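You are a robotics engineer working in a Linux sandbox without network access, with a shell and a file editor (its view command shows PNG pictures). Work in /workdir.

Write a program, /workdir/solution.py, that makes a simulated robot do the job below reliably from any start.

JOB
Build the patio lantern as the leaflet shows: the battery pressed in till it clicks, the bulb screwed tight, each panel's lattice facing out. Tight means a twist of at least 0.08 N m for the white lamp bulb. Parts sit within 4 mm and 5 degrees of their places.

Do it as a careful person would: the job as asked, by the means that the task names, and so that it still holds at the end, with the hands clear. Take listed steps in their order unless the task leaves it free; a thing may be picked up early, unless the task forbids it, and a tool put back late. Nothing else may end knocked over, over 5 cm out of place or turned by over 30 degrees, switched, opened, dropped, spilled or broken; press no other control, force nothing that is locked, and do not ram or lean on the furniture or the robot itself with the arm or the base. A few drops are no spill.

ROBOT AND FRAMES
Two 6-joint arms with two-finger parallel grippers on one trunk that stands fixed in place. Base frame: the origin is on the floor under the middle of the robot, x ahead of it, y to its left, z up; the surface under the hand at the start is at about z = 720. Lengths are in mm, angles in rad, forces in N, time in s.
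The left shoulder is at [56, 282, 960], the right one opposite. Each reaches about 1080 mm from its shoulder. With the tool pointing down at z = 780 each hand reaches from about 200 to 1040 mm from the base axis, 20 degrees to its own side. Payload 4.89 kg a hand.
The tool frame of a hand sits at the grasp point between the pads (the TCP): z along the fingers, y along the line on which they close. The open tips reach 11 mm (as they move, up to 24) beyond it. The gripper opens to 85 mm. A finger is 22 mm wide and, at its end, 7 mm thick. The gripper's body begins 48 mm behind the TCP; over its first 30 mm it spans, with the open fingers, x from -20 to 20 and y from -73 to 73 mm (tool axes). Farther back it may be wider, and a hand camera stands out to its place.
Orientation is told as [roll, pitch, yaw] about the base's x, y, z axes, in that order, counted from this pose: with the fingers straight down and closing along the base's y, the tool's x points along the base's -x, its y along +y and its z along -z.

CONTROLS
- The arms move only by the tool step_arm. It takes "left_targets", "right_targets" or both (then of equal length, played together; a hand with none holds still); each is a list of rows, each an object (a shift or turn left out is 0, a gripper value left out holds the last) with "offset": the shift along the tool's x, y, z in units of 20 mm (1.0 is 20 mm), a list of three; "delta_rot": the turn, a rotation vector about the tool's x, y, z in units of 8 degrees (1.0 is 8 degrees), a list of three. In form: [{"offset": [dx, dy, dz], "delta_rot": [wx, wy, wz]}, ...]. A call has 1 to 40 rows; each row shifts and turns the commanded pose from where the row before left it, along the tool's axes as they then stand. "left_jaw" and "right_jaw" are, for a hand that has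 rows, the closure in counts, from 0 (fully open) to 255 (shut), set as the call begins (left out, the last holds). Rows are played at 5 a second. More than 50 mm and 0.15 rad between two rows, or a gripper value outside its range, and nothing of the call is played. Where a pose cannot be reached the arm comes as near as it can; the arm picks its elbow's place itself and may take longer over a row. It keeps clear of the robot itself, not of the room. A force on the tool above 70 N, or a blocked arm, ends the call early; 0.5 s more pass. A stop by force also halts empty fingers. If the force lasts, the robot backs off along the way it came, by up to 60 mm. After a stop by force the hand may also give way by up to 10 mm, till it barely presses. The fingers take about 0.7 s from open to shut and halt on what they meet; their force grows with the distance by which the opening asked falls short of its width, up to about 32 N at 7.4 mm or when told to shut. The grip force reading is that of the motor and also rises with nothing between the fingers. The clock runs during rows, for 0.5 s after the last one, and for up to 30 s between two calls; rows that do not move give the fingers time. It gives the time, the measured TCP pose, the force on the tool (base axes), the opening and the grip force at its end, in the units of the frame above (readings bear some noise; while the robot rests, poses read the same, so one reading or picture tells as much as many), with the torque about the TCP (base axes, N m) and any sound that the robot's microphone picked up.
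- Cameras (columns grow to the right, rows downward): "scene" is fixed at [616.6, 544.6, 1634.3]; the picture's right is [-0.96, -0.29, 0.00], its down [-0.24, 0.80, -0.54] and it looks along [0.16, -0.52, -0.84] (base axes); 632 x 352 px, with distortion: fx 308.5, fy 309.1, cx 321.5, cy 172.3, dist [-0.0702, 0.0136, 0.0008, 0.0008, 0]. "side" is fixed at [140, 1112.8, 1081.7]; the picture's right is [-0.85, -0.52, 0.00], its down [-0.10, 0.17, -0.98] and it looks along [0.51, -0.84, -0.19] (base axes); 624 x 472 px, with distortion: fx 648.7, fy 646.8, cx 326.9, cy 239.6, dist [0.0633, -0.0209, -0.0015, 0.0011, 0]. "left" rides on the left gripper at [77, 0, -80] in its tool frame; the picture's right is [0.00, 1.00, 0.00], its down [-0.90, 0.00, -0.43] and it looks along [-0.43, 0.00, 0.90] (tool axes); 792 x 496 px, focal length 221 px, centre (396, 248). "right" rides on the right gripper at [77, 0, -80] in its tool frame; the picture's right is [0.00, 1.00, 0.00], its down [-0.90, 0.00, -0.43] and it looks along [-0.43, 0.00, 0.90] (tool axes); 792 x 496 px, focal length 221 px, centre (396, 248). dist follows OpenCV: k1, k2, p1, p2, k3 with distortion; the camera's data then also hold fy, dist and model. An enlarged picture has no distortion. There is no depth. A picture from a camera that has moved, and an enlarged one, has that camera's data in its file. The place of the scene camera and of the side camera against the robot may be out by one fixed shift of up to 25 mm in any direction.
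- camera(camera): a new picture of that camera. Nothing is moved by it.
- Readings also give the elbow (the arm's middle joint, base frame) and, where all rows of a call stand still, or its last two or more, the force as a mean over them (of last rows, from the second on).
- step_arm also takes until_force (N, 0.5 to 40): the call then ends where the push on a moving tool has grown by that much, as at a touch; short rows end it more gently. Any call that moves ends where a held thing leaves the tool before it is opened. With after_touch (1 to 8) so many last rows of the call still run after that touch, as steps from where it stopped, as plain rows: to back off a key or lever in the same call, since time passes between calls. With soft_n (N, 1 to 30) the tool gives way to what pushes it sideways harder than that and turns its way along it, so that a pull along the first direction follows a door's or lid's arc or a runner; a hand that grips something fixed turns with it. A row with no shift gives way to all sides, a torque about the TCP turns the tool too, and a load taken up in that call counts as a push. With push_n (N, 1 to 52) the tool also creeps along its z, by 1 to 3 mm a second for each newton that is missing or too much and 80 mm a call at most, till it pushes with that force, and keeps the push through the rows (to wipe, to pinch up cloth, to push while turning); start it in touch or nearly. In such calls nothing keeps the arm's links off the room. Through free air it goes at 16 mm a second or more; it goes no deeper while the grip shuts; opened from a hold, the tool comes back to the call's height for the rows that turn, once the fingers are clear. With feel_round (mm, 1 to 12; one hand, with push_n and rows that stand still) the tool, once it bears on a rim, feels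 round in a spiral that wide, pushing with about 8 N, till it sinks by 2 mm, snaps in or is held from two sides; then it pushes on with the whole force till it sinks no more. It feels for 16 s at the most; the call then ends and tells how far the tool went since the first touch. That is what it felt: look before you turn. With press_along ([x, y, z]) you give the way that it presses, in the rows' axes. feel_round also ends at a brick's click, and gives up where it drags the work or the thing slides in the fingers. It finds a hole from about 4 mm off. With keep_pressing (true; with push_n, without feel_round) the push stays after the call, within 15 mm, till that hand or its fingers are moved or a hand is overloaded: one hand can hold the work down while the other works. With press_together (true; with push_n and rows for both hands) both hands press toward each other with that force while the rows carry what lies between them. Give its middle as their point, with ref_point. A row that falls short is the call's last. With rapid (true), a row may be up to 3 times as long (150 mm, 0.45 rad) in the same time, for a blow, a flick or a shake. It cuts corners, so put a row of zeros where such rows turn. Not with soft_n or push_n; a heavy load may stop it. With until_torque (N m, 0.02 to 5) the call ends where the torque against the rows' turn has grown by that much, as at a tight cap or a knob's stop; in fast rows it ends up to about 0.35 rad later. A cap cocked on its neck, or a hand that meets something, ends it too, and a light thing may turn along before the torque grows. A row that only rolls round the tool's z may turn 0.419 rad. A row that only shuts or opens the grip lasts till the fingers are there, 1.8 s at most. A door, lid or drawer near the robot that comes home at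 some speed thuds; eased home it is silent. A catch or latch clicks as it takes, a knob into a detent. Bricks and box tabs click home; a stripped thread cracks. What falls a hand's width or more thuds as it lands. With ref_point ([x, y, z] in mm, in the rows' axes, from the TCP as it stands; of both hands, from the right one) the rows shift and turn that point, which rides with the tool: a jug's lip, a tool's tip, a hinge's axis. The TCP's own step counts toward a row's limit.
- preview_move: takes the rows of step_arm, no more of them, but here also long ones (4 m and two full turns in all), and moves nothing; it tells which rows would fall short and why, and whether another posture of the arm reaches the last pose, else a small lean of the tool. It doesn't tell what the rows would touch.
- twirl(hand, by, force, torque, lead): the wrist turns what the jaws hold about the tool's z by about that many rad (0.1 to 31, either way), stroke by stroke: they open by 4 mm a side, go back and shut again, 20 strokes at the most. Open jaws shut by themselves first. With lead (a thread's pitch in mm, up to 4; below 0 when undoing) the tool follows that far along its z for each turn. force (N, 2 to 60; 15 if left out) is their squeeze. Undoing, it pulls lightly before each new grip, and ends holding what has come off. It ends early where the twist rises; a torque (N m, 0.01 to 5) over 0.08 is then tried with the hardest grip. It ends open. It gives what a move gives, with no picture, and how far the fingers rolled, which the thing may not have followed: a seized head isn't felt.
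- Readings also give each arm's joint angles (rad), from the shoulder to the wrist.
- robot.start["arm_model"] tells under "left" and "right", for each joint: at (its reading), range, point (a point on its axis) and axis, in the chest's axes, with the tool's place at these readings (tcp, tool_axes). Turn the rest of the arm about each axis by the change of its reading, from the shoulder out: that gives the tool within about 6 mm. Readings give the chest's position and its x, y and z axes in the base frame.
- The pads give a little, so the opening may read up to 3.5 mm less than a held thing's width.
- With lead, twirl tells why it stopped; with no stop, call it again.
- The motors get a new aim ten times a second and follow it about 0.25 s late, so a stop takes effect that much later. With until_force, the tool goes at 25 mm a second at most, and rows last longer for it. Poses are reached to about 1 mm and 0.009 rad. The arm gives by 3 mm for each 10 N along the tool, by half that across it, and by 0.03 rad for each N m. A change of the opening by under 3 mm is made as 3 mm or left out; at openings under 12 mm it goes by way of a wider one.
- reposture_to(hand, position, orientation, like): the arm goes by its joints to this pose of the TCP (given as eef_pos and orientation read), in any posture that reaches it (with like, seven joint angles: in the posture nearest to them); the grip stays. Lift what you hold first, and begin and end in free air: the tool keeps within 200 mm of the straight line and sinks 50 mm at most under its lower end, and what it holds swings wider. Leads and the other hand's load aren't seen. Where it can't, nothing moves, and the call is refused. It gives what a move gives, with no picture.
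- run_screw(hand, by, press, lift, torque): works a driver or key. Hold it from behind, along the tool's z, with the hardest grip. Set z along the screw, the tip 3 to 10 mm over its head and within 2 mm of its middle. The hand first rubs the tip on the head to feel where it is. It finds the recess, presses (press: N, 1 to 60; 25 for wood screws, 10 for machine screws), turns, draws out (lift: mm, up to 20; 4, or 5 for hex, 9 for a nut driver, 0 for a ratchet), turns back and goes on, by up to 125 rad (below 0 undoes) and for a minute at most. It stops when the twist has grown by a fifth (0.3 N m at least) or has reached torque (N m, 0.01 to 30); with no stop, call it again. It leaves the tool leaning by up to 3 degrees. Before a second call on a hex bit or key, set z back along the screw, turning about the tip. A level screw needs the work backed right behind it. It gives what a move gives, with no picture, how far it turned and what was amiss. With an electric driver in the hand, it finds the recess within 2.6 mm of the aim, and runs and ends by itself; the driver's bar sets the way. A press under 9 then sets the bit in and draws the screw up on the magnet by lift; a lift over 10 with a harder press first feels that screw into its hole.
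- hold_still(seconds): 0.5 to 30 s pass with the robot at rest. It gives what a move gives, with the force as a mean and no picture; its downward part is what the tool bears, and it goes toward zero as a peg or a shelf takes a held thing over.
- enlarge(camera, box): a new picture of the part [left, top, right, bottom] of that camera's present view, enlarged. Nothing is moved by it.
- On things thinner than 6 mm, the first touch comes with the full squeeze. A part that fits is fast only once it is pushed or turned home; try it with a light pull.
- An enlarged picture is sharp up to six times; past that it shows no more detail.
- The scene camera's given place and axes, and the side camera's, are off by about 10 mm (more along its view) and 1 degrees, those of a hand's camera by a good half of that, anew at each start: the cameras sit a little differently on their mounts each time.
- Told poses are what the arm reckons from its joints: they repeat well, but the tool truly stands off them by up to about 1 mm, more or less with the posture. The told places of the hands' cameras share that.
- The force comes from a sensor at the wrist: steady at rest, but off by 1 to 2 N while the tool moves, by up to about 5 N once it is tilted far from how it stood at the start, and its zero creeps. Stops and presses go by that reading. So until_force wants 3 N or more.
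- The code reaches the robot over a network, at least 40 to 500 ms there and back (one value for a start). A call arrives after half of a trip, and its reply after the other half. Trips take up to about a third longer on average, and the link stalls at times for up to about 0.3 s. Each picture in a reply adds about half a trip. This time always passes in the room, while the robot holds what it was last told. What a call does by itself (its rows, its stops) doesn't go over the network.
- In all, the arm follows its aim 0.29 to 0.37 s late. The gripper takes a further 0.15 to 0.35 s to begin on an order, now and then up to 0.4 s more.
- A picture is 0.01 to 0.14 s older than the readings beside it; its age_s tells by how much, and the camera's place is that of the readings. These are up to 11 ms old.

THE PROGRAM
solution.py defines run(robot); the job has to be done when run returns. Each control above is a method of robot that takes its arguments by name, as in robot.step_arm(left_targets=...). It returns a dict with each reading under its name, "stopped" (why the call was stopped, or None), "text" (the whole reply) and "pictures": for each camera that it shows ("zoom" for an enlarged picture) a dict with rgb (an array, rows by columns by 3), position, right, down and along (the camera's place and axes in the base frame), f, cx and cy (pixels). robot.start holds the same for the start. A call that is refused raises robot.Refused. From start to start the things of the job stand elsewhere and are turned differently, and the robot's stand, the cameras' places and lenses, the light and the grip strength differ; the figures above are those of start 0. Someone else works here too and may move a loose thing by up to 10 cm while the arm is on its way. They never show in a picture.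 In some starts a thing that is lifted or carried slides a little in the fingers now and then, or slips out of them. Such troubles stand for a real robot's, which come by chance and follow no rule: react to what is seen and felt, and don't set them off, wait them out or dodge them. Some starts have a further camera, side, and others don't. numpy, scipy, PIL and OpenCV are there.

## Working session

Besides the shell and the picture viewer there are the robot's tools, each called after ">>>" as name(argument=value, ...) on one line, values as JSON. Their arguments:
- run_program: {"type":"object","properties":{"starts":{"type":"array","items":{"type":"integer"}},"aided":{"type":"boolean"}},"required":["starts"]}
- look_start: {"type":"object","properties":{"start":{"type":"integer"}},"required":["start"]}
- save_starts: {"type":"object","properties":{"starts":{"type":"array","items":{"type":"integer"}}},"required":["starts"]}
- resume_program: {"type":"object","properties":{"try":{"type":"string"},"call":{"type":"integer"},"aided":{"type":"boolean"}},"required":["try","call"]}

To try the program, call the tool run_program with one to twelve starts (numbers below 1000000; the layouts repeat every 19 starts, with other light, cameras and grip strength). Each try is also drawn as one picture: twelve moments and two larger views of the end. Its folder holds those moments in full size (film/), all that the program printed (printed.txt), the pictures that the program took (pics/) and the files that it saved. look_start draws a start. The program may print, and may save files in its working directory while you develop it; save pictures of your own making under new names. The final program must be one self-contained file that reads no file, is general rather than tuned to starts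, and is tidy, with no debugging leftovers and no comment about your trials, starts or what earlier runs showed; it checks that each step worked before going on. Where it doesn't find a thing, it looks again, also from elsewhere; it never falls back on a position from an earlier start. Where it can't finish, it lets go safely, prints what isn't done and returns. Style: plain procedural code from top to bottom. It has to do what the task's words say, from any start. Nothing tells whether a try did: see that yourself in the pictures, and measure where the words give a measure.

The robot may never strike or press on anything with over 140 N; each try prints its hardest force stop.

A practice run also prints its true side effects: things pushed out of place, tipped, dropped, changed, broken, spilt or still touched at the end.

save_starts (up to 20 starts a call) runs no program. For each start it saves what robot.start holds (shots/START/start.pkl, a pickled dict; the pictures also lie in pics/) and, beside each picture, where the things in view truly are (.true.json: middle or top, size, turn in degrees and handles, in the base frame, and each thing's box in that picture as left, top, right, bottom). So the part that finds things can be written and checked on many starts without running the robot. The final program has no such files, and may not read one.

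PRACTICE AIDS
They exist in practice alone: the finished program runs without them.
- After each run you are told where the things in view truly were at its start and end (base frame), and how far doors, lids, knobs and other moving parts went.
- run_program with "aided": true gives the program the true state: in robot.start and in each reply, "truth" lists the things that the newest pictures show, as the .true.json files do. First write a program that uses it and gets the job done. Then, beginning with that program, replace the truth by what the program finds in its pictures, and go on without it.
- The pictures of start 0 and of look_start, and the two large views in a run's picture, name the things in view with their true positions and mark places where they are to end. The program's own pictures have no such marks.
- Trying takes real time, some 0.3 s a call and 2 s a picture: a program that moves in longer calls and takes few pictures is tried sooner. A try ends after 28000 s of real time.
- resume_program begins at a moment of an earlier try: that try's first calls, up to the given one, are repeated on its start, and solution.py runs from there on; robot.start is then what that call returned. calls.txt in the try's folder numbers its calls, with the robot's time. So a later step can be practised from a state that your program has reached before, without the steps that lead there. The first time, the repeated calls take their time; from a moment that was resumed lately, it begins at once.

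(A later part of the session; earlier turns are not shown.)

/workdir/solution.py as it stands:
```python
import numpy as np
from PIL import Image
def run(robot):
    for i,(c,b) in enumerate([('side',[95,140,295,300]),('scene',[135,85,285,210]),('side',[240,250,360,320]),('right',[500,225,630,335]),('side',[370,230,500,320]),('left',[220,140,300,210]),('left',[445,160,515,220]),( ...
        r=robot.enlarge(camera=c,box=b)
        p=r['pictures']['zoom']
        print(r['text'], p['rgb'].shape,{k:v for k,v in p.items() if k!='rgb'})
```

View /workdir/tmp/m.png

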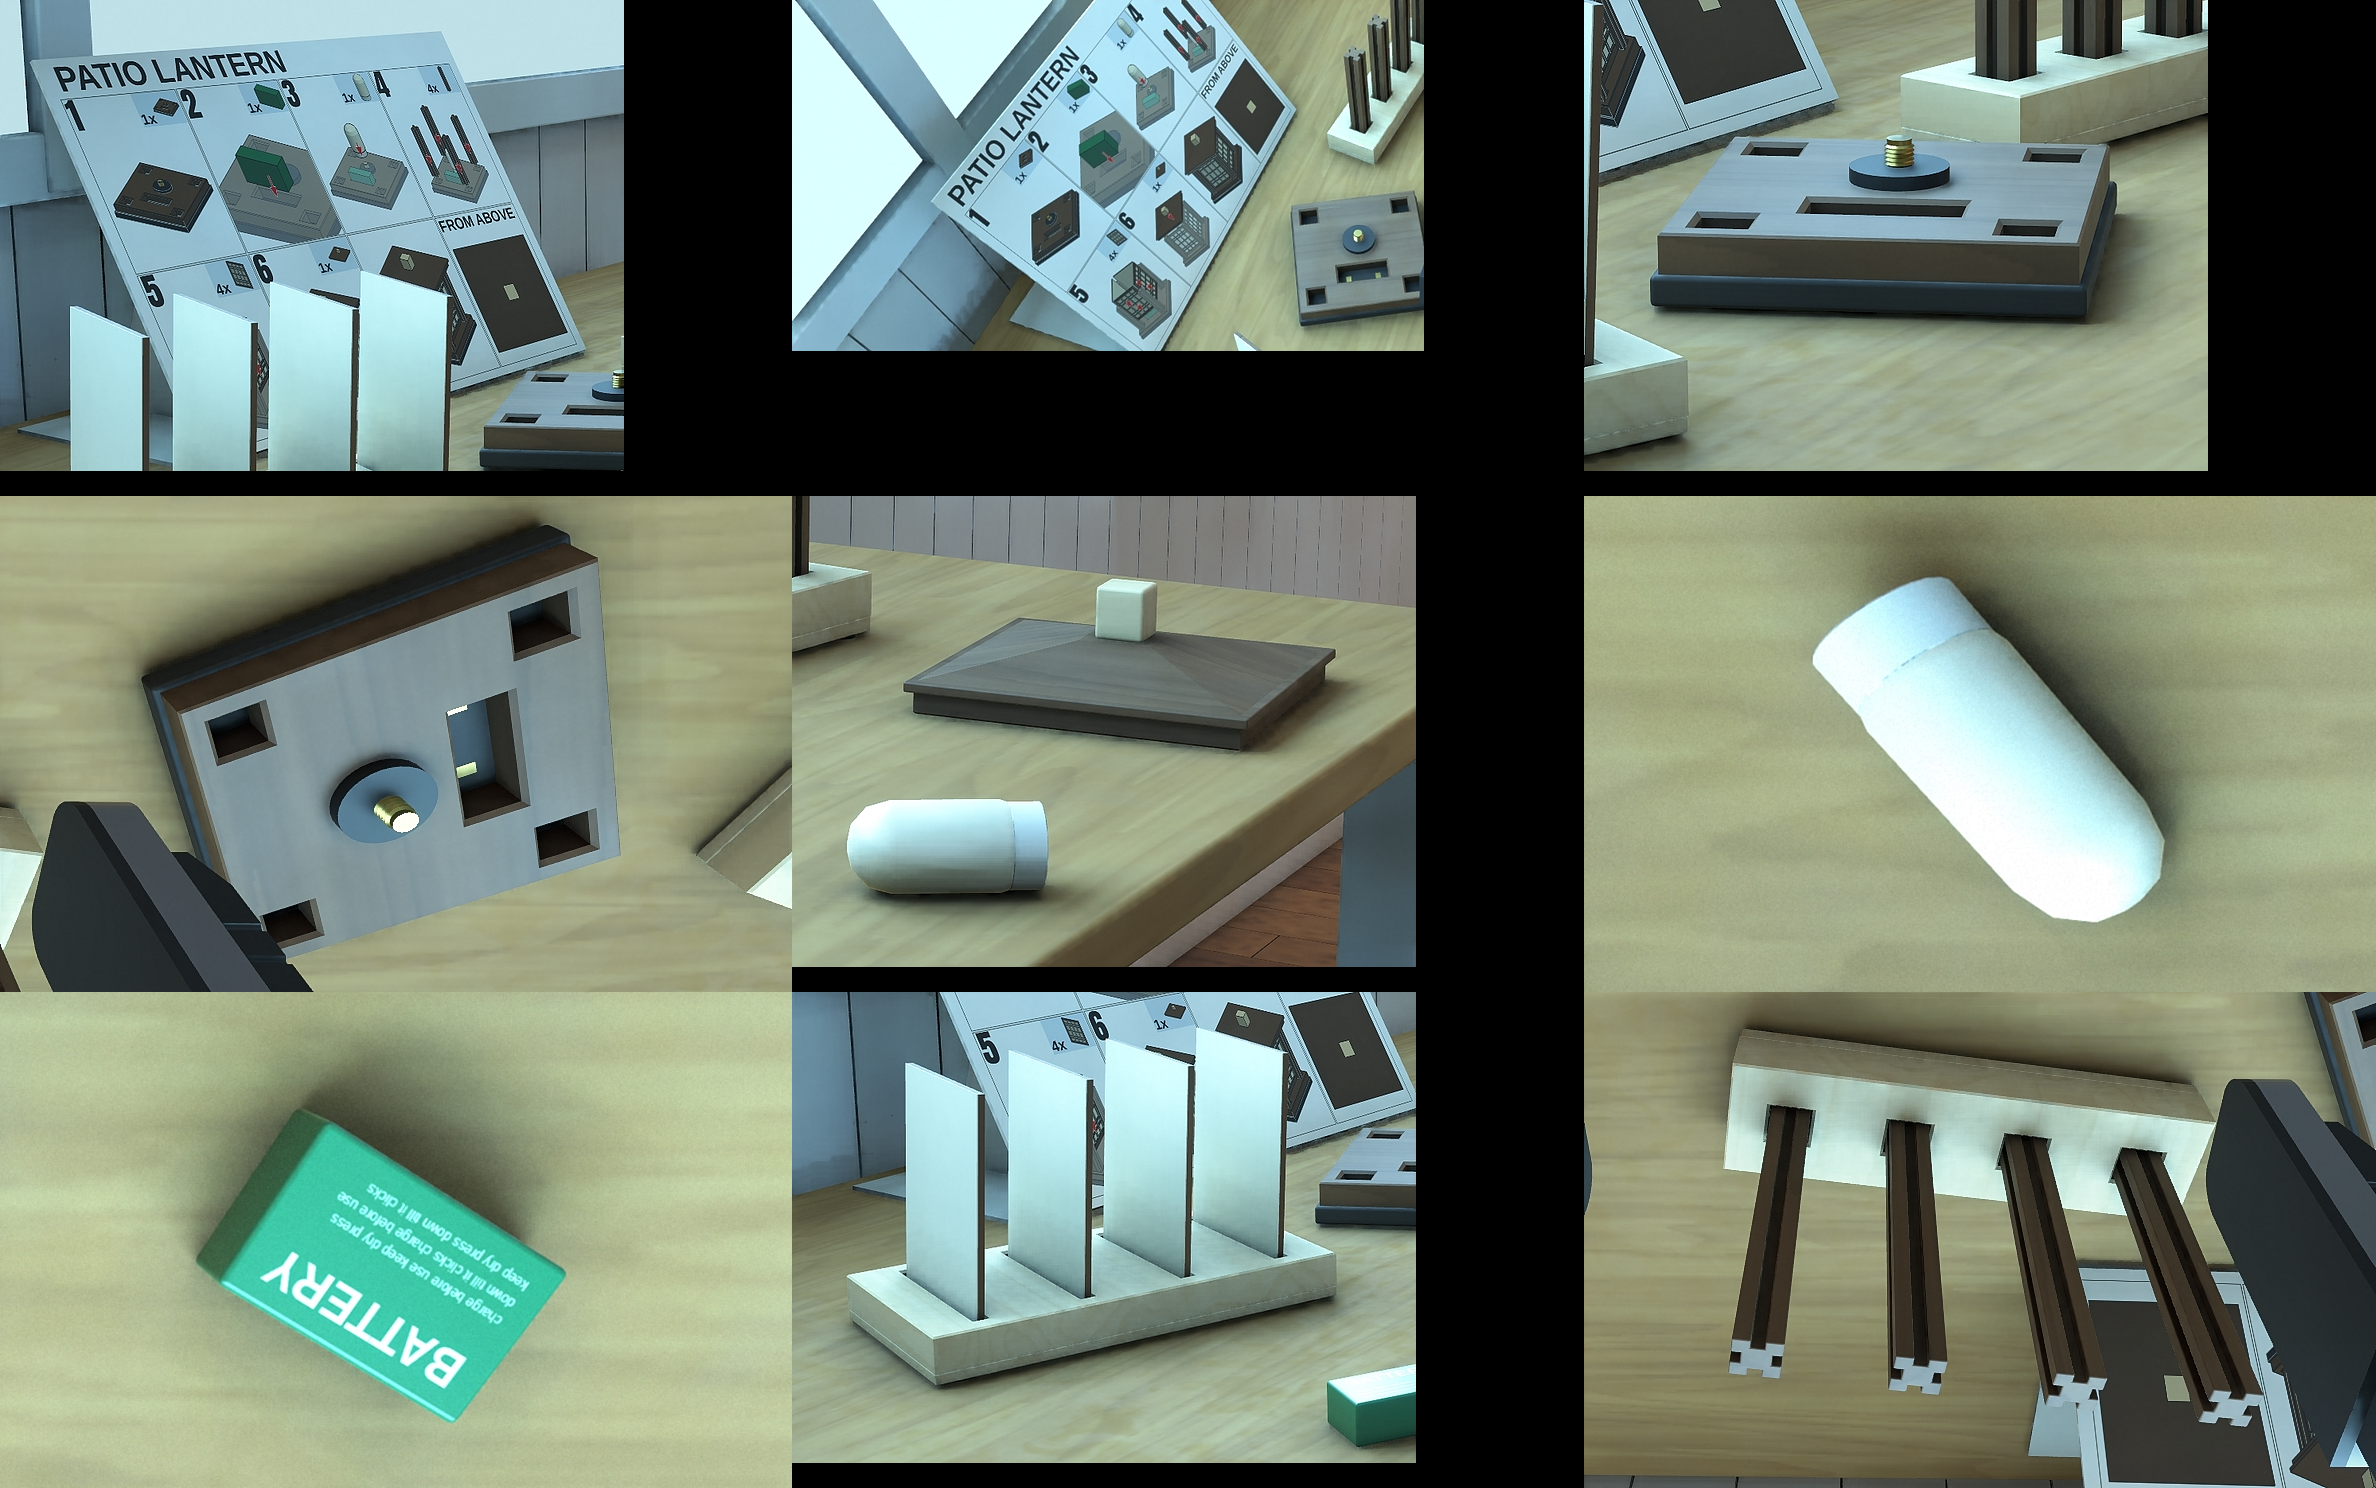

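```bash
cd /workdir; cat > tmp/k.py <<'E'
import pickle,numpy as np
from scipy.spatial.transform import Rotation as Rot
np.set_printoptions(precision=4,suppress=True,linewidth=160)
R0=np.diag([-1.,1,-1])
for s in [0,1,3,5,17]:
    d=pickle.load(open(f'shots/{s}/start.pkl','rb'))
    for h in ('left','right'):
        R=Rot.from_euler('xyz',d[h+'_orientation']).as_matrix()@R0
        p=d['pictures'][h]
        print(s,h,d[h+'_orientation'],R.T@(p['position']-d[h+'_eef_pos']),R.T@p['right'],R.T@p['along'],d[h+'_joint angles'])
        m=d['arm_model'][h]
        # zero configuration
        P=np.array(m['point']);A=np.array(m['axis']);q=np.array(m['at']);t=np.array(m['tcp']);T=np.array(m['tool_axes']).T
        for j in range(7):
            if np.linalg.norm(A[j])<.5: continue
            r=Rot.from_rotvec(-q[j]*A[j]/np.linalg.norm(A[j])).as_matrix()
            P[j+1:]=(P[j+1:]-P[j])@r.T+P[j];A[j+1:]=A[j+1:]@r.T;t=r@(t-P[j])+P[j];T=r@T
        if s in(0,3): print(np.c_[P,A].round(2),t,T.round(3))
E
python3 tmp/k.py
```

```text
0 left [0.0, 0.002, 0.0] [ 77.162   -0.5    -80.9458] [-0.0019  1.      0.0007] [-0.431  -0.0013  0.9024] [0.031, 0.272, 0.0, 1.541, 1.812, 1.571, 0.031]
[[ 60.   420.     0.     0.     0.    -1.  ]
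 [ 59.96 282.03   0.     0.     1.     0.  ]
 [ 59.96 282.03   0.     0.     0.     0.  ]
 [ 59.99 413.02 425.     0.     1.     0.  ]
 [ 59.96 412.98 816.98  -0.    -1.     0.  ]
 [ 59.98 286.02 816.98   1.    -0.     0.  ]
 [159.94 186.03 817.04   0.     1.    -0.  ]] [159.9893  44.0302 816.9942] [[-1.  0. -0.]
 [ 0. -0. -1.]
 [-0. -1.  0.]]
0 right [0.002, -0.002, -0.004] [ 76.6406   0.1529 -80.0533] [-0.0006  1.      0.0004] [-0.429  -0.0006  0.9034] [0.003, 0.34, 0.0, 1.485, 1.827, 1.569, 0.007]
[[  60.   -420.      0.      0.      0.      1.  ]
 [  59.95 -282.      0.     -0.      1.      0.  ]
 [  59.95 -282.      0.      0.      0.      0.  ]
 [  59.99 -412.98  425.01   -0.      1.      0.  ]
 [  60.05 -413.04  817.02    0.     -1.     -0.  ]
 [  60.06 -286.04  817.02   -1.     -0.      0.  ]
 [ 160.03 -186.01  817.05   -0.      1.     -0.  ]] [160.0485 -44.0058 817.0734] [[-1.  0. -0.]
 [-0.  0.  1.]
 [ 0.  1. -0.]]
1 left [-0.004, 0.0, 0.0] [ 77.6      0.3752 -81.2022] [-0.0005  1.     -0.0025] [-0.4306  0.002   0.9026] [0.246, 0.117, 0.0, 1.73, 1.847, 1.567, 0.246]
1 right [0.0, 0.0, 0.0] [ 76.6   0.4 -80.4] [-0.0004  1.     -0.001 ] [-0.4309  0.0006  0.9024] [-0.061, 0.168, 0.0, 1.791, 1.958, 1.571, -0.061]
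3 left [0.004, -0.002, 0.0] [ 76.237    0.4262 -81.5516] [0.0004 1.     0.0011] [-0.4294 -0.0009  0.9031] [-0.86, -0.3, 0.0, 1.998, 1.702, 1.573, -0.859]
[[ 60.   420.     0.     0.     0.    -1.  ]
 [ 60.05 282.01   0.    -0.     1.     0.  ]
 [ 60.05 282.01   0.     0.     0.     0.  ]
 [ 59.99 413.   424.98  -0.     1.     0.  ]
 [ 60.02 412.95 816.95   0.    -1.     0.  ]
 [ 60.04 286.02 816.95   1.     0.    -0.  ]
 [160.08 186.02 817.01  -0.     1.    -0.  ]] [160.077   44.0162 817.0028] [[-1. -0.  0.]
 [-0. -0. -1.]
 [ 0. -1.  0.]]
3 right [0.0, 0.0, 0.0] [ 77.2  -0.3 -80.2] [-0.001   1.      0.0002] [-0.4309 -0.0006  0.9025] [0.073, 0.258, 0.0, 1.67, 1.927, 1.571, 0.073]
[[  60.   -420.      0.      0.      0.      1.  ]
 [  60.   -282.03    0.      0.      1.      0.  ]
 [  60.   -282.03    0.      0.      0.      0.  ]
 [  60.02 -413.01  425.03    0.      1.     -0.  ]
 [  60.01 -413.    817.02   -0.     -1.      0.  ]
 [  60.02 -285.96  817.02   -1.      0.      0.  ]
 [ 159.96 -185.93  816.97    0.      1.     -0.  ]] [160.024  -43.9347 817.0144] [[-1.  0.  0.]
 [ 0.  0.  1.]
 [ 0.  1. -0.]]
5 left [-0.002, -0.002, 0.002] [ 77.2385  -0.7081 -81.4534] [-0.0001  1.     -0.0003] [-0.4313  0.0002  0.9023] [0.267, 0.127, 0.0, 1.688, 1.819, 1.571, 0.269]
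5 right [0.0, 0.0, 0.0] [ 77.    0.4 -80.6] [0.0003 1.     0.0004] [-0.431  -0.0002  0.9024] [-0.03, 0.068, 0.0, 1.883, 1.95, 1.571, -0.028]
17 left [0.0, -0.003, 0.0] [ 77.656   -0.5    -81.4333] [-0.0012  1.     -0.0006] [-0.431   0.      0.9024] [-0.796, -0.298, 0.0, 2.011, 1.716, 1.569, -0.798]
17 right [0.0, 0.0, 0.0] [ 77.    0.5 -80.4] [-0.0014  1.      0.0005] [-0.4298 -0.0011  0.9029] [-0.072, 0.134, 0.0, 1.745, 1.88, 1.571, -0.07]
```

View /workdir/runs/002_start0/film.png

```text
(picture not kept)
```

```bash
cd /workdir; mkdir -p dev; cat > dev/lib0.py <<'E'
import numpy as np, pickle, os
from scipy.spatial.transform import Rotation as Rot
np.set_printoptions(precision=3,suppress=True,linewidth=170)
R0=np.diag([-1.,1,-1])
S={}
LOG=[]
def note(r,tag=''):
    S['last']=r
    LOG.append((tag,r))
    return r
def dump():
    pickle.dump(LOG,open('log.pkl','wb'))
def pose(h):
    r=S['last']
    return np.array(r[h+'_eef_pos']),Rot.from_euler('xyz',r[h+'_orientation']).as_matrix()@R0
def down(yaw=0,lean=0):
    return Rot.from_euler('z',yaw,degrees=True).as_matrix()@Rot.from_euler('y',-lean,degrees=True).as_matrix()@R0
def rows_to(p0,Ra,p1,Rb,step=40.,n=None):
    w=Rot.from_matrix(Ra.T@Rb).as_rotvec()
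    n=n or max(1,int(np.ceil(max(np.linalg.norm(p1-p0)/step,np.linalg.norm(w)/0.13))))
    rows=[]
    for i in range(n):
        R=Ra@Rot.from_rotvec(w*i/n).as_matrix()
        rows.append({'offset':(R.T@(p1-p0)/n/20).tolist(),'delta_rot':(w/n/np.radians(8)).tolist()})
    return rows
def brief(h,r=None):
    r=r or S['last']
    return f"t={r['time_s']} p={r[h+'_eef_pos']} o={r[h+'_orientation']} F={r[h+'_force']} T={r[h+'_wrist_torque']} open={r[h+'_opening']} gf={r[h+'_grasp_force']} stop={r['stopped']}"
def extra(r):
    return [l for l in r['text'].split('\n') if not l.startswith(('left_','right_','chest','time_s'))]
def move(h,p,R=None,step=40.,jaw=None,still=0,say=True,**kw):
    p0,Ra=pose(h); p=np.array(p,float); R=Ra if R is None else R
    rows=rows_to(p0,Ra,p,R,step)+[{'offset':[0,0,0]}]*still
    while rows:
        a={h+'_targets':rows[:40]}; rows=rows[40:]
        if jaw is not None: a[h+'_jaw']=jaw
        r=note(S['robot'].step_arm(**a,**kw),'move')
        if r['stopped']: break
    if say: print('move',h,p,'err',pose(h)[0]-p,np.degrees(Rot.from_matrix(pose(h)[1]@R.T).as_rotvec()),brief(h),extra(r))
    return r
def jaw(h,c,n=5):
    r=note(S['robot'].step_arm(**{h+'_targets':[{'offset':[0,0,0]}]*n,h+'_jaw':c}),'jaw')
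    print('jaw',c,brief(h),extra(r)); return r
def shot(c,box=None,tag=''):
    r=S['robot'].enlarge(camera=c,box=box) if box else S['robot'].camera(camera=c)
    LOG.append((tag or 'shot',dict(r,state={k:v for k,v in S['last'].items() if k not in('pictures','arm_model')})))
    return r['pictures']['zoom' if box else c]
def begin(robot):
    S['robot']=robot; LOG.clear(); note(robot.start,'start')
E
cat > dev/e1.py <<'E'
def run(robot):
    begin(robot)
    print(os.getcwd(), os.listdir('.'))
    print([k for k in robot.start], robot.start.get('truth'))
    r=move('left',[560,330,1040],down(0)); print(r.keys(), r['pictures'].keys())
    r=move('right',[880,30,930],down(0,60))
    shot('right')
    for b in ([200,40,400,165],[400,40,600,165],[200,160,400,285],[400,160,600,285]): shot('right',b)
    move('right',[860,30,900],down(0,0))
    shot('right')
    for yaw in (0,60,120,-60,-120):
        d=Rot.from_euler('z',yaw,degrees=True).apply([1,0,0])
        move('right',np.array([859,39,850])+d*30,down(yaw))
        p=shot('right'); print(p['position'],p['along'], S['last']['right_joint angles'])
        shot('right',[196,60,596,310])
    move('right',[859,39,850],down(0))
    for c in (50,100,150,200,230,255): jaw('right',c); 
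    shot('right')
    move('right',[770,80,800],down(0))
    move('right',[750,85,738],down(0),until_force=5)
    move('right',[790,70,738],down(0),until_force=15)
    move('right',[750,85,800],down(0))
    print(robot.camera(camera='right').get('truth'))
    dump()
E
cat dev/lib0.py dev/e1.py > solution.py
```

```text
(no output)
```

>>> run_program(starts=[0], aided=true)

```text
start 0: the program ran to its end; ended at 48 s after 37 calls; force stops 0; side effects: none; picture: runs/003_start0/film.png
truly, at the start (base frame, mm): lantern base middle [859.0, 39.0, 743.0], turned -154.0 degrees; grooved post middle [924.0, -146.0, 808.0], turned -98.0 degrees; grooved post middle [915.0, -208.0, 808.0], turned -98.0 degrees; grooved post middle [906.0, -269.0, 808.0], turned -98.0 degrees; grooved post middle [897.0, -330.0, 808.0], turned -98.0 degrees; lattice panel middle [929.0, 429.0, 797.0], turned -21.0 degrees; lattice panel middle [908.0, 373.0, 797.0], turned -21.0 degrees; lattice panel middle [886.0, 316.0, 797.0], turned -21.0 degrees; lattice panel middle [865.0, 260.0, 797.0], turned -21.0 degrees; lantern roof middle [689.0, -293.0, 748.0], turned 5.0 degrees; green battery pack middle [652.0, 397.0, 731.0], turned 61.0 degrees; white lamp bulb middle [627.0, 47.0, 738.0], turned -59.0 degrees; post holder middle [910.0, -238.0, 737.0], turned -8.0 degrees; panel holder middle [898.0, 348.0, 734.0], turned -21.0 degrees
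truly, at the end (base frame, mm): lantern base middle [859.0, 39.0, 743.0], turned -154.0 degrees; grooved post middle [924.0, -146.0, 808.0], turned -98.0 degrees; grooved post middle [915.0, -208.0, 808.0], turned -98.0 degrees; grooved post middle [906.0, -269.0, 808.0], turned -98.0 degrees; grooved post middle [897.0, -330.0, 808.0], turned -98.0 degrees; lattice panel middle [929.0, 429.0, 797.0], turned -21.0 degrees; lattice panel middle [908.0, 373.0, 797.0], turned -21.0 degrees; lattice panel middle [886.0, 316.0, 797.0], turned -21.0 degrees; lattice panel middle [865.0, 260.0, 797.0], turned -21.0 degrees; lantern roof middle [689.0, -293.0, 748.0], turned 5.0 degrees; green battery pack middle [652.0, 397.0, 731.0], turned 61.0 degrees; white lamp bulb middle [627.0, 47.0, 738.0], turned -59.0 degrees; panel holder middle [898.0, 348.0, 734.0], turned -21.0 degrees; post holder middle [910.0, -238.0, 737.0], turned -8.0 degrees; leaflet middle [1132.0, 38.0, 853.0], turned -91.0 degrees
e commanded pose now lies on the row's line, as far along as the tool got"]
move right [750.  85. 800.] err [-2.   0.7 -1.9] [ 0.23   0.229 -0.287] t=47.6 p=[748.0, 85.7, 798.1] o=[0.004, 0.004, -0.005] F=[0.9, -0.3, -1.3] T=[0.04, 0.12, -0.02] open=0.0 gf=25.5 stop=None ["right joints allow a turn about the tool's z of: [2.443, -3.491]"]
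[{'name': 'lantern base', 'centre': [859.0, 39.0, 743.0], 'size': [164.0, 164.0, 47.0], 'yaw': -154.0, 'tilt': 0, 'foot_top_z': [720.0, 767.0]}, {'name': 'grooved post', 'centre': [924.0, -146.0, 808.0], 'size': [20.0, 20.0, 156.0], 'yaw': -98.0, 'tilt': 0, 'foot_top_z': [730.0, 886.0]}, {'name': 'grooved post', 'centre': [915.0, -208.0, 808.0], 'size': [20.0, 20.0, 156.0], 'yaw': -98.0, 'tilt': 0, 'foot_top_z': [730.0, 886.0]}, {'name': 'grooved post', 'centre': [906.0, -269.0, 808.0], 'size': [20.0, 20.0, 156.0], 'yaw': -98.0, 'tilt': 0, 'foot_top_z': [730.0, 886.0]}, {'name': 'grooved post', 'centre': [897.0, -330.0, 808.0], 'size': [20.0, 20.0, 156.0], 'yaw': -98.0, 'tilt': 0, 'foot_top_z': [730.0, 886.0]}, {'name': 'lattice panel', 'centre': [929.0, 429.0, 797.0], 'size': [103.0, 4.0, 139.0], 'yaw': -21.0, 'tilt': 3, 'foot_top_z': [728.0, 867.0]}, {'name': 'lattice panel', 'centre': [908.0, 373.0, 797.0], 'size': [103.0, 4.0, 139.0], 'yaw': -21.0, 'tilt': 3, 'foot_top_z': [728.0, 867.0]}, {'name': 'lattice panel', 'centre': [886.0, 316.0, 797.0], 'size': [103.0, 4.0, 139.0], 'yaw': -21.0, 'tilt': 3, 'foot_top_z': [728.0, 867.0]}, {'name': 'lattice panel', 'centre': [865.0, 260.0, 797.0], 'size': [103.0, 4.0, 139.0], 'yaw': -21.0, 'tilt': 3, 'foot_top_z': [728.0, 867.0]}, {'name': 'lantern roof', 'centre': [689.0, -293.0, 748.0], 'size': [166.0, 166.0, 56.0], 'yaw': 5.0, 'tilt': 0, 'foot_top_z': [720.0, 776.0]}, {'name': 'green battery pack', 'centre': [652.0, 397.0, 731.0], 'size': [60.0, 22.0, 36.0], 'yaw': 61.0, 'tilt': 90, 'foot_top_z': [720.0, 742.0]}, {'name': 'white lamp bulb', 'centre': [627.0, 47.0, 738.0], 'size': [36.0, 36.0, 74.0], 'yaw': -59.0, 'tilt': 90, 'foot_top_z': [720.0, 756.0]}, {'name': 'panel holder', 'centre': [898.0, 348.0, 734.0], 'size': [132.0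, 240.0, 28.0], 'yaw': -21.0, 'tilt': 0, 'foot_top_z': [720.0, 748.0]}, {'name': 'post holder', 'centre': [910.0, -238.0, 737.0], 'size': [70.0, 250.0, 34.0], 'yaw': -8.0, 'tilt': 0, 'foot_top_z': [720.0, 754.0]}, {'name': 'leaflet', 'centre': [1132.0, 38.0, 853.0], 'size': [420.0, 193.0, 265.0], 'yaw': -91.0, 'tilt': 0, 'foot_top_z': [720.0, 985.0]}]
```

```bash
cd /workdir; ls runs/003_start0 runs/003_start0/pics | tr '\n' ' '; cut -c1-520 runs/003_start0/printed.txt | grep -v "^\[{"; cat > dev/mont.py <<'E'
import sys
from PIL import Image
def mont(fs,out,cols=2,scale=1.0):
    ims=[Image.open(f).convert('RGB') if isinstance(f,str) else Image.fromarray(f) for f in fs]
    w=int(max(i.width for i in ims)*scale);h=int(max(i.height for i in ims)*scale)
    W=Image.new('RGB',(w*cols,h*((len(ims)+cols-1)//cols)))
    for i,im in enumerate(ims): W.paste(im.resize((int(im.width*scale),int(im.height*scale)),Image.LANCZOS),((i%cols)*w,(i//cols)*h))
    W.save(out)
if __name__=='__main__':
    mont(sys.argv[3:],'/workdir/tmp/m.png',int(sys.argv[1]),float(sys.argv[2]))
E
```

```text
runs/003_start0: calls.txt film film.png log.pkl pics printed.txt solution.py  runs/003_start0/pics: 000_left.json 000_left.png 000_right.json 000_right.png 000_scene.json 000_scene.png 000_side.json 000_side.png 003_right.json 003_right.png 004_zoom.json 004_zoom.png 005_zoom.json 005_zoom.png 006_zoom.json 006_zoom.png 007_zoom.json 007_zoom.png 010_right.json 010_right.png 012_right.json 012_right.png 013_zoom.json 013_zoom.png 016_right.json 016_right.png 017_zoom.json 017_zoom.png 019_right.json 019_right.png 020_zoom.json 020_zoom.png 023_right.json 023_right.png 024_zoom.json 024_zoom.png 026_right.json 026_right.png 027_zoom.json 027_zoom.png 038_right.json 038_right.png 044_right.json 044_right.png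 /workdir/runs/003_start0 ['.link', 'solution.py', 'printed.txt', 'pics']
['stopped', 'text', 'time_s', 'left_eef_pos', 'left_orientation', 'left_force', 'left_wrist_torque', 'left_opening', 'left_grasp_force', 'left_joint angles', 'left_elbow', 'right_eef_pos', 'right_orientation', 'right_force', 'right_wrist_torque', 'right_opening', 'right_grasp_force', 'right_joint angles', 'right_elbow', 'chest position', 'chest axes', 'truth', 'pictures', 'arm_model'] [{'name': 'lantern base', 'centre': [859.0, 39.0, 743.0], 'size': [164.0, 164.0, 47.0], 'yaw': -154.0, 'tilt': 0, 'foot_top_z': [720
move left [ 560.  330. 1040.] err [ 0.   0.1 -0.5] [-0.115  0.     0.   ] t=1.5 p=[560.0, 330.1, 1039.5] o=[-0.002, 0.0, 0.0] F=[0.1, 0.5, 0.4] T=[-0.06, 0.04, 0.0] open=85.1 gf=0.0 stop=None ["left joints allow a turn about the tool's z of: [2.967, -3.142]"]
dict_keys(['stopped', 'text', 'time_s', 'left_eef_pos', 'left_orientation', 'left_force', 'left_wrist_torque', 'left_opening', 'left_grasp_force', 'left_joint angles', 'left_elbow', 'right_eef_pos', 'right_orientation', 'right_force', 'right_wrist_torque', 'right_opening', 'right_grasp_force', 'right_joint angles', 'right_elbow', "left joints allow a turn about the tool's z of", 'chest position', 'chest axes', 'truth', 'pictures']) dict_keys([])
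move right [880.  30. 930.] err [ 0.1 -0.8  0.2] [-0.057  0.412 -0.271] t=4.2 p=[880.1, 29.2, 930.2] o=[-0.002, -1.04, -0.003] F=[0.1, 1.6, -1.5] T=[-0.04, -0.28, -0.16] open=85.1 gf=0.1 stop=None ["right joints allow a turn about the tool's z of: [2.793, -3.142]"]
move right [860.  30. 900.] err [ 1.3 -0.4  0.1] [ 0.118 -2.979  0.118] t=7.9 p=[861.3, 29.6, 900.1] o=[0.002, -0.052, 0.002] F=[1.3, -0.3, -0.6] T=[0.04, 0.19, 0.02] open=85.1 gf=0.0 stop=None ["right joints allow a turn about the tool's z of: [2.618, -3.316]"]
move right [889.  39. 850.] err [-27.3  -9.   45.6] [ 0.003 -2.979  0.115] t=9.0 p=[861.7, 30.0, 895.6] o=[0.0, -0.052, 0.002] F=[0.3, -0.1, -0.5] T=[0.01, 0.04, 0.03] open=85.1 gf=0.1 stop=None ['right hand out of reach, approached as far as the arm can: row 1 (row 1: joint 3 at its end (1 is at the shoulder); short by 25.0 mm and 0.017 rad)', "right joints allow a turn about the tool's z of: [2.618, -3.316]"]
[780.5  30.  971.7] [ 0.476 -0.    -0.879] [0.37, 1.34, 0.0, 0.037, 1.426, 1.588, 0.367]
move right [874.     64.981 850.   ] err [-12.4   -31.981  39.7  ] [  1.666  -2.531 -53.284] t=10.6 p=[861.6, 33.0, 889.7] o=[0.0, -0.051, 0.117] F=[0.3, -0.1, 0.0] T=[0.03, 0.03, 0.0] open=85.1 gf=0.1 stop=None ['right hand out of reach, approached as far as the arm can: row 2 (row 2: joint 3 at its end (1 is at the shoulder); short by 7.0 mm and 0.122 rad)', "right joints allow a turn about the tool's z of: [2.793, -3.316]"]
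[781.3  24.  966. ] [ 0.473  0.054 -0.88 ] [0.372, 1.342, 0.0, 0.047, 1.44, 1.583, 0.255]
move right [844.     64.981 850.   ] err [ 0.7   -6.981  7.3  ] [  1.068  -0.601 -21.113] t=14.5 p=[844.7, 58.0, 857.3] o=[-0.016, -0.014, 1.726] F=[1.6, 0.1, -1.0] T=[-0.03, 0.25, 0.02] open=85.1 gf=0.0 stop=None ['right hand out of reach, approached as far as the arm can: row 14 (row 14: joint 3 at its end (1 is at the shoulder); short by 4.0 mm and 0.122 rad)', "right joints allow a turn about the tool's z of: [4.363, -1.571]"]
[855.5 -19.1 936.2] [-0.054  0.439 -0.897] [0.398, 1.354, 0.0, 0.101, 1.473, 1.56, -1.328]
move right [874.     13.019 850.   ] err [-11.4    14.181   3.2  ] [-0.304 -0.795 53.984] t=18.6 p=[862.6, 27.2, 853.2] o=[0.003, -0.014, -0.105] F=[0.4, -0.6, -1.2] T=[0.06, 0.06, 0.0] open=85.1 gf=0.0 stop=None ['right hand out of reach, approached as far as the arm can: row 15 (row 15: joint 3 at its end (1 is at the shoulder); short by 3.0 mm and 0.07 rad)', "right joints allow a turn about the tool's z of: [2.443, -3.491]"]
[785.   35.2 932.2] [ 0.441 -0.045 -0.896] [0.363, 1.379, 0.0, 0.058, 1.45, 1.574, 0.468]
move right [844.     13.019 850.   ] err [ 0.6   -0.019 -0.4  ] [-0.405  0.1    0.424] t=22.9 p=[844.6, 13.0, 849.6] o=[0.002, -0.007, -2.087] F=[0.9, -0.4, -1.5] T=[0.04, 0.12, 0.0] open=85.1 gf=0.0 stop=None ["right joints allow a turn about the tool's z of: [0.524, -5.411]"]
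[882.2  80.5 929.6] [-0.215 -0.381 -0.899] [0.356, 1.197, 0.0, 0.431, 1.625, 1.576, 2.442]
move right [859.  39. 850.] err [-2.6 -1.1 -1.2] [ 0.4   -0.516 -0.227] t=27.6 p=[856.4, 37.9, 848.8] o=[0.007, -0.009, -0.004] F=[1.0, -0.9, -0.5] T=[0.13, 0.13, 0.0] open=85.1 gf=0.0 stop=None ["right joints allow a turn about the tool's z of: [0.0, 0.0]"]
jaw 50 t=29.9 p=[856.5, 37.9, 848.9] o=[0.007, -0.009, -0.004] F=[1.2, -0.8, -0.4] T=[0.1, 0.17, 0.01] open=68.3 gf=0.0 stop=None ["right joints allow a turn about the tool's z of: [0.0, 0.0]"]
jaw 100 t=32.4 p=[856.5, 37.9, 848.9] o=[0.007, -0.009, -0.004] F=[0.9, -0.8, -0.4] T=[0.11, 0.13, 0.01] open=52.4 gf=0.1 stop=None ["right joints allow a turn about the tool's z of: [0.0, 0.0]"]
jaw 150 t=34.6 p=[856.5, 37.9, 848.9] o=[0.007, -0.009, -0.004] F=[0.7, -0.7, -0.4] T=[0.1, 0.1, 0.0] open=35.2 gf=0.1 stop=None ["right joints allow a turn about the tool's z of: [0.0, 0.0]"]
jaw 200 t=36.9 p=[856.5, 37.9, 848.9] o=[0.007, -0.009, -0.004] F=[0.6, -0.8, -0.6] T=[0.12, 0.08, 0.0] open=18.4 gf=0.1 stop=None ["right joints allow a turn about the tool's z of: [0.0, 0.0]"]
jaw 230 t=39.2 p=[856.5, 37.9, 848.9] o=[0.007, -0.009, -0.004] F=[0.9, -0.9, -1.0] T=[0.12, 0.13, 0.0] open=8.7 gf=0.2 stop=None ["right joints allow a turn about the tool's z of: [0.0, 0.0]"]
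jaw 255 t=41.5 p=[856.5, 37.9, 848.9] o=[0.007, -0.009, -0.004] F=[0.6, -1.2, -0.6] T=[0.17, 0.08, 0.0] open=0.0 gf=25.9 stop=None ["right joints allow a turn about the tool's z of: [0.0, 0.0]"]
move right [770.  80. 800.] err [1.5 0.  1.6] [ 0.229  0.172 -0.172] t=43.0 p=[771.5, 80.0, 801.6] o=[0.004, 0.003, -0.003] F=[1.4, 0.1, -0.7] T=[-0.01, 0.22, 0.02] open=0.0 gf=25.8 stop=None ["right joints allow a turn about the tool's z of: [2.443, -3.491]"]
move right [750.  85. 738.] err [11.7 -2.4 35.9] [-0.344  0.171  0.287] t=45.2 p=[761.7, 82.6, 773.9] o=[-0.006, 0.003, 0.005] F=[0.3, 0.3, 0.9] T=[0.01, 0.12, 0.0] open=0.0 gf=22.3 stop=stopped in row 2 (right hand): the force on the tool changed by as much as was asked; the commanded pose now lies on the row's line, as far along as the tool got ["right joints allow a turn about the tool's z of: [2.443, -3.491]", "stopped in row 2 (right hand): the force on the tool changed by as much as was asked; the commanded p
move right [790.  70. 738.] err [-24.9  11.8  35.8] [-0.229  0.114  0.229] t=46.6 p=[765.1, 81.8, 773.8] o=[-0.004, 0.002, 0.004] F=[2.4, -0.6, 2.2] T=[0.07, 0.03, 0.0] open=0.0 gf=25.5 stop=stopped in row 1 (right hand): the force on the tool changed by as much as was asked; the commanded pose now lies on the row's line, as far along as the tool got ["right joints allow a turn about the tool's z of: [2.443, -3.491]", "stopped in row 1 (right hand): the force on the tool changed by as much as was asked; the command
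move right [750.  85. 800.] err [-2.   0.7 -1.9] [ 0.23   0.229 -0.287] t=47.6 p=[748.0, 85.7, 798.1] o=[0.004, 0.004, -0.005] F=[0.9, -0.3, -1.3] T=[0.04, 0.12, -0.02] open=0.0 gf=25.5 stop=None ["right joints allow a turn about the tool's z of: [2.443, -3.491]"]
```

```bash
cd /workdir; P=runs/003_start0/pics; python3 - <<'E'
import sys; sys.path.insert(0,'/workdir/dev')
from mont import mont
from PIL import Image
import numpy as np
P='/workdir/runs/003_start0/pics/'
mont([np.array(Image.open(P+f).convert('RGB').rotate(180)) for f in ['007_zoom.png','006_zoom.png','005_zoom.png','004_zoom.png','003_right.png']]+[P+'038_right.png'],'/workdir/tmp/m.png',2)
E
```

```text
(no output)
```

View /workdir/tmp/m.png

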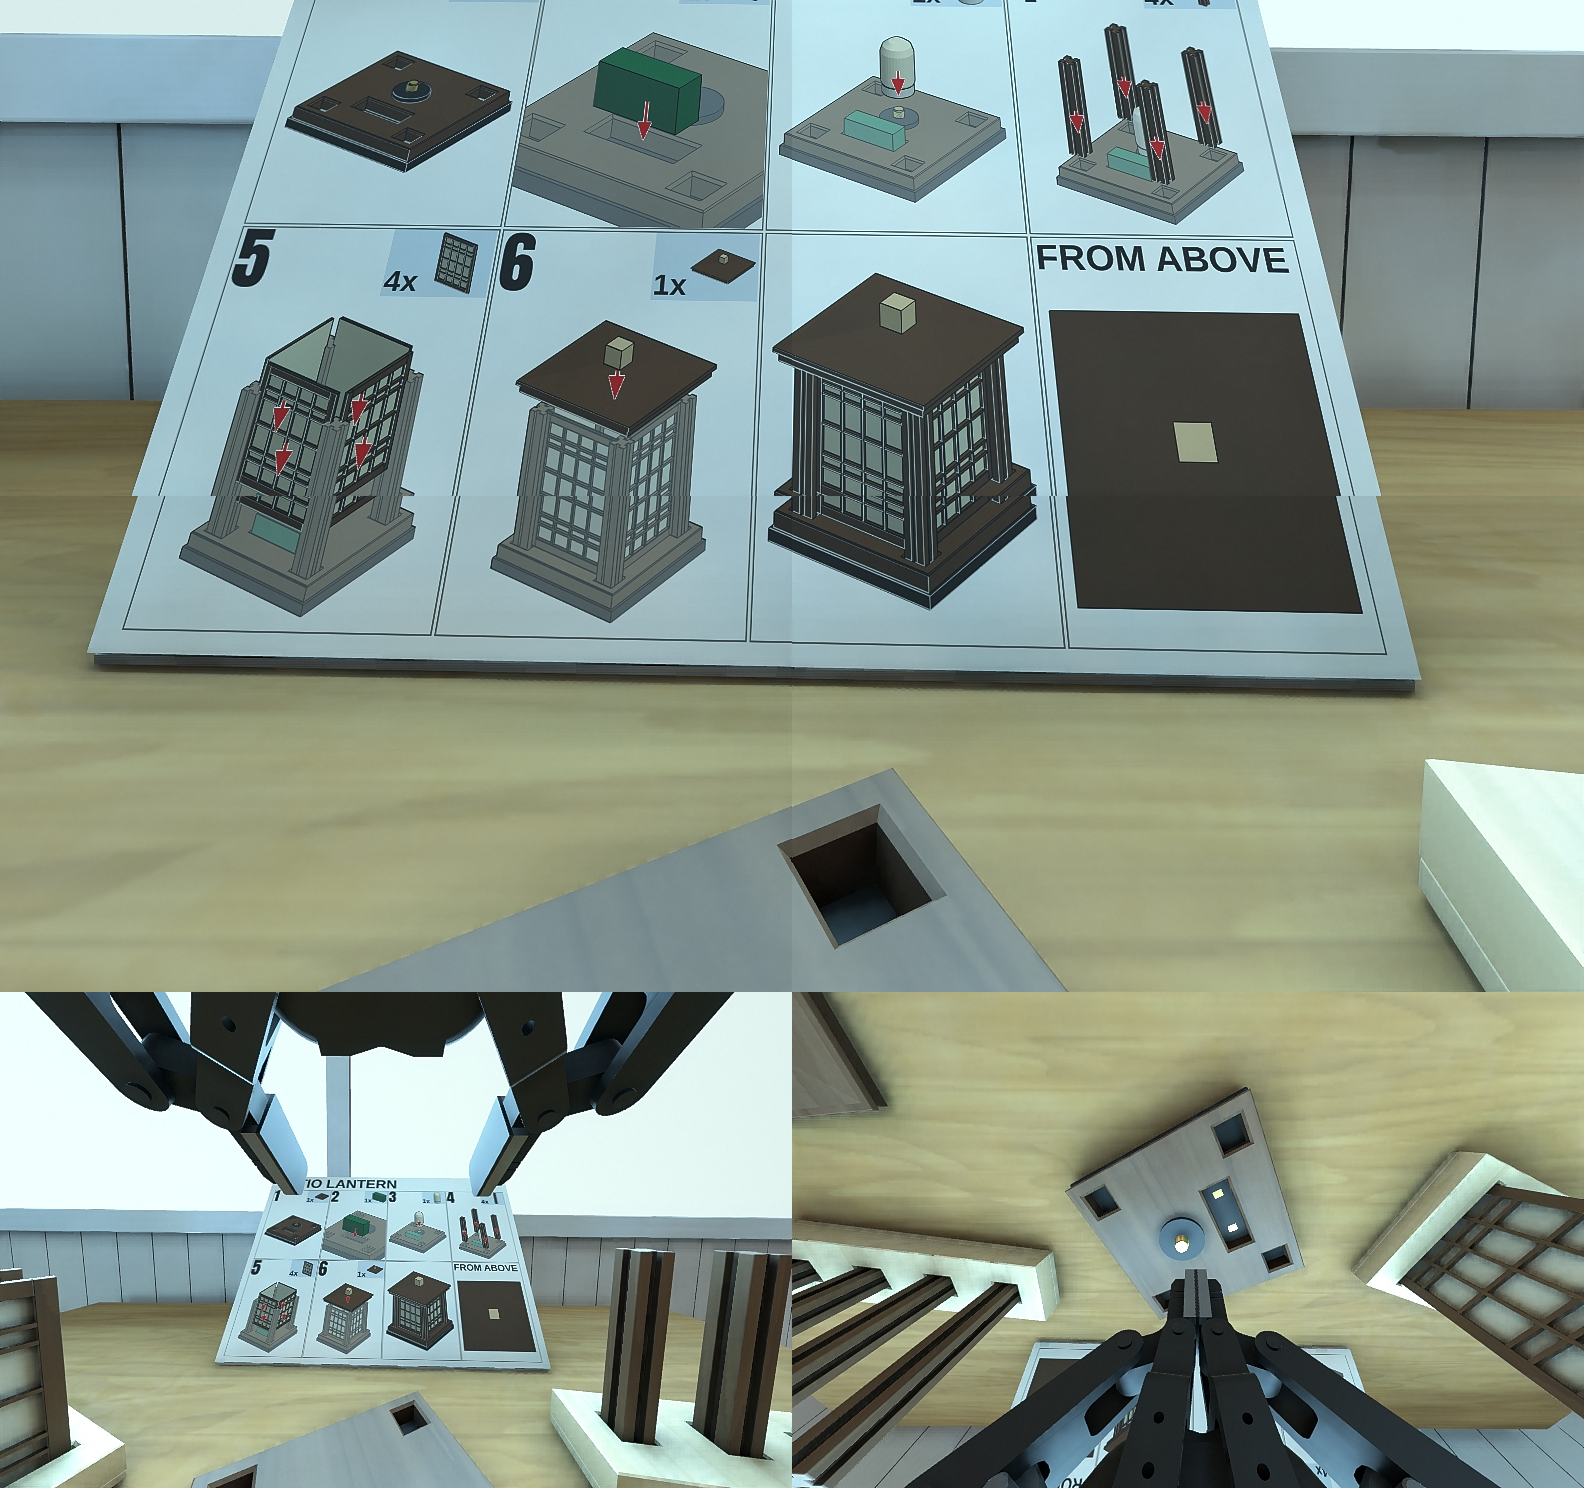

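```bash
cd /workdir; python3 - <<'E'
s=open('dev/lib0.py').read()
a=s.index('def move(');b=s.index('def jaw(')
s=s[:a]+'''def move(h,p,R=None,step=40.,jaw=None,still=0,say=True,**kw):
    p0,Ra=S['cmd'][h]; p=np.array(p,float); R=Ra if R is None else R
    rows=rows_to(p0,Ra,p,R,step)+[{'offset':[0,0,0]}]*still
    while rows:
        a={h+'_targets':rows[:40]}; rows=rows[40:]
        if jaw is not None: a[h+'_jaw']=jaw
        r=note(S['robot'].step_arm(**a,**kw),'move')
        if r['stopped'] or 'out of reach' in r['text']: break
    S['cmd'][h]=pose(h) if r['stopped'] or 'out of reach' in r['text'] or 'push_n' in kw or 'soft_n' in kw else (p,R)
    if say: print('move',h,p,'err',pose(h)[0]-p,np.degrees(Rot.from_matrix(pose(h)[1]@R.T).as_rotvec()).round(2),brief(h),extra(r))
    return r
def tr(name):
    r=S['robot'].camera(camera='scene'); out=[(t['centre'],t['yaw'],t['tilt'],t['foot_top_z']) for t in r.get('truth',[]) if name in t['name']]
    print('truth',name,out); return out
'''+s[b:]
s=s.replace("('left_','right_','chest','time_s')","('left_','right_','chest','time_s','left joints','right joints')").replace("note(robot.start,'start')","note(robot.start,'start'); S['cmd']={h:pose(h) for h in('left','right')}")
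s=s.replace("p={r[h+'_eef_pos']} o={r[h+'_orientation']} ","").replace(" stop={r['stopped']}","")
open('dev/lib0.py','w').write(s)
E
cat > dev/e2.py <<'E'
def run(robot):
    begin(robot)
    move('left',[560,400,1040],down(0))
    c=np.array([711,26,0.])
    h='right'
    for yaw,lean,z in ((0,0,850),(70,0,850),(140,0,850),(-70,0,850),(-140,0,850),(0,30,850),(-60,30,850),(60,30,850),(0,-20,880),(26,0,800),(116,0,800),(-64,0,800)):
        d=Rot.from_euler('z',yaw,degrees=True).apply([1,0,0])
        move(h,c+[0,0,z]+d*30,down(yaw,lean))
        move(h,c+[0,0,z]+d*30,down(yaw,lean),still=3)
        p=shot(h); P,R=pose(h); print('   cam',R.T@(p['position']-P),R.T@p['along'],R.T@p['right'])
        shot(h,[196,60,596,310])
    p0=S['cmd'][h][0]
    for dx in (.3,.6,.9,1.2,1.5,1.2,.9,.6):
        move(h,p0+[dx,0,0])
    d=Rot.from_euler('z',26,degrees=True).apply([1,0,0])
    move(h,c-d*110+[0,0,820],down(26),jaw=255)
    move(h,c-d*110+[0,0,752])
    move(h,c-d*80+[0,0,752],until_force=30)
    move(h,S['cmd'][h][0],still=3)
    tr('base')
    move(h,c-d*110+[0,0,752])
    move(h,c-d*110+[0,0,820],jaw=0)
    dump()
E
cat dev/lib0.py dev/e2.py > solution.py
```

```text
(no output)
```

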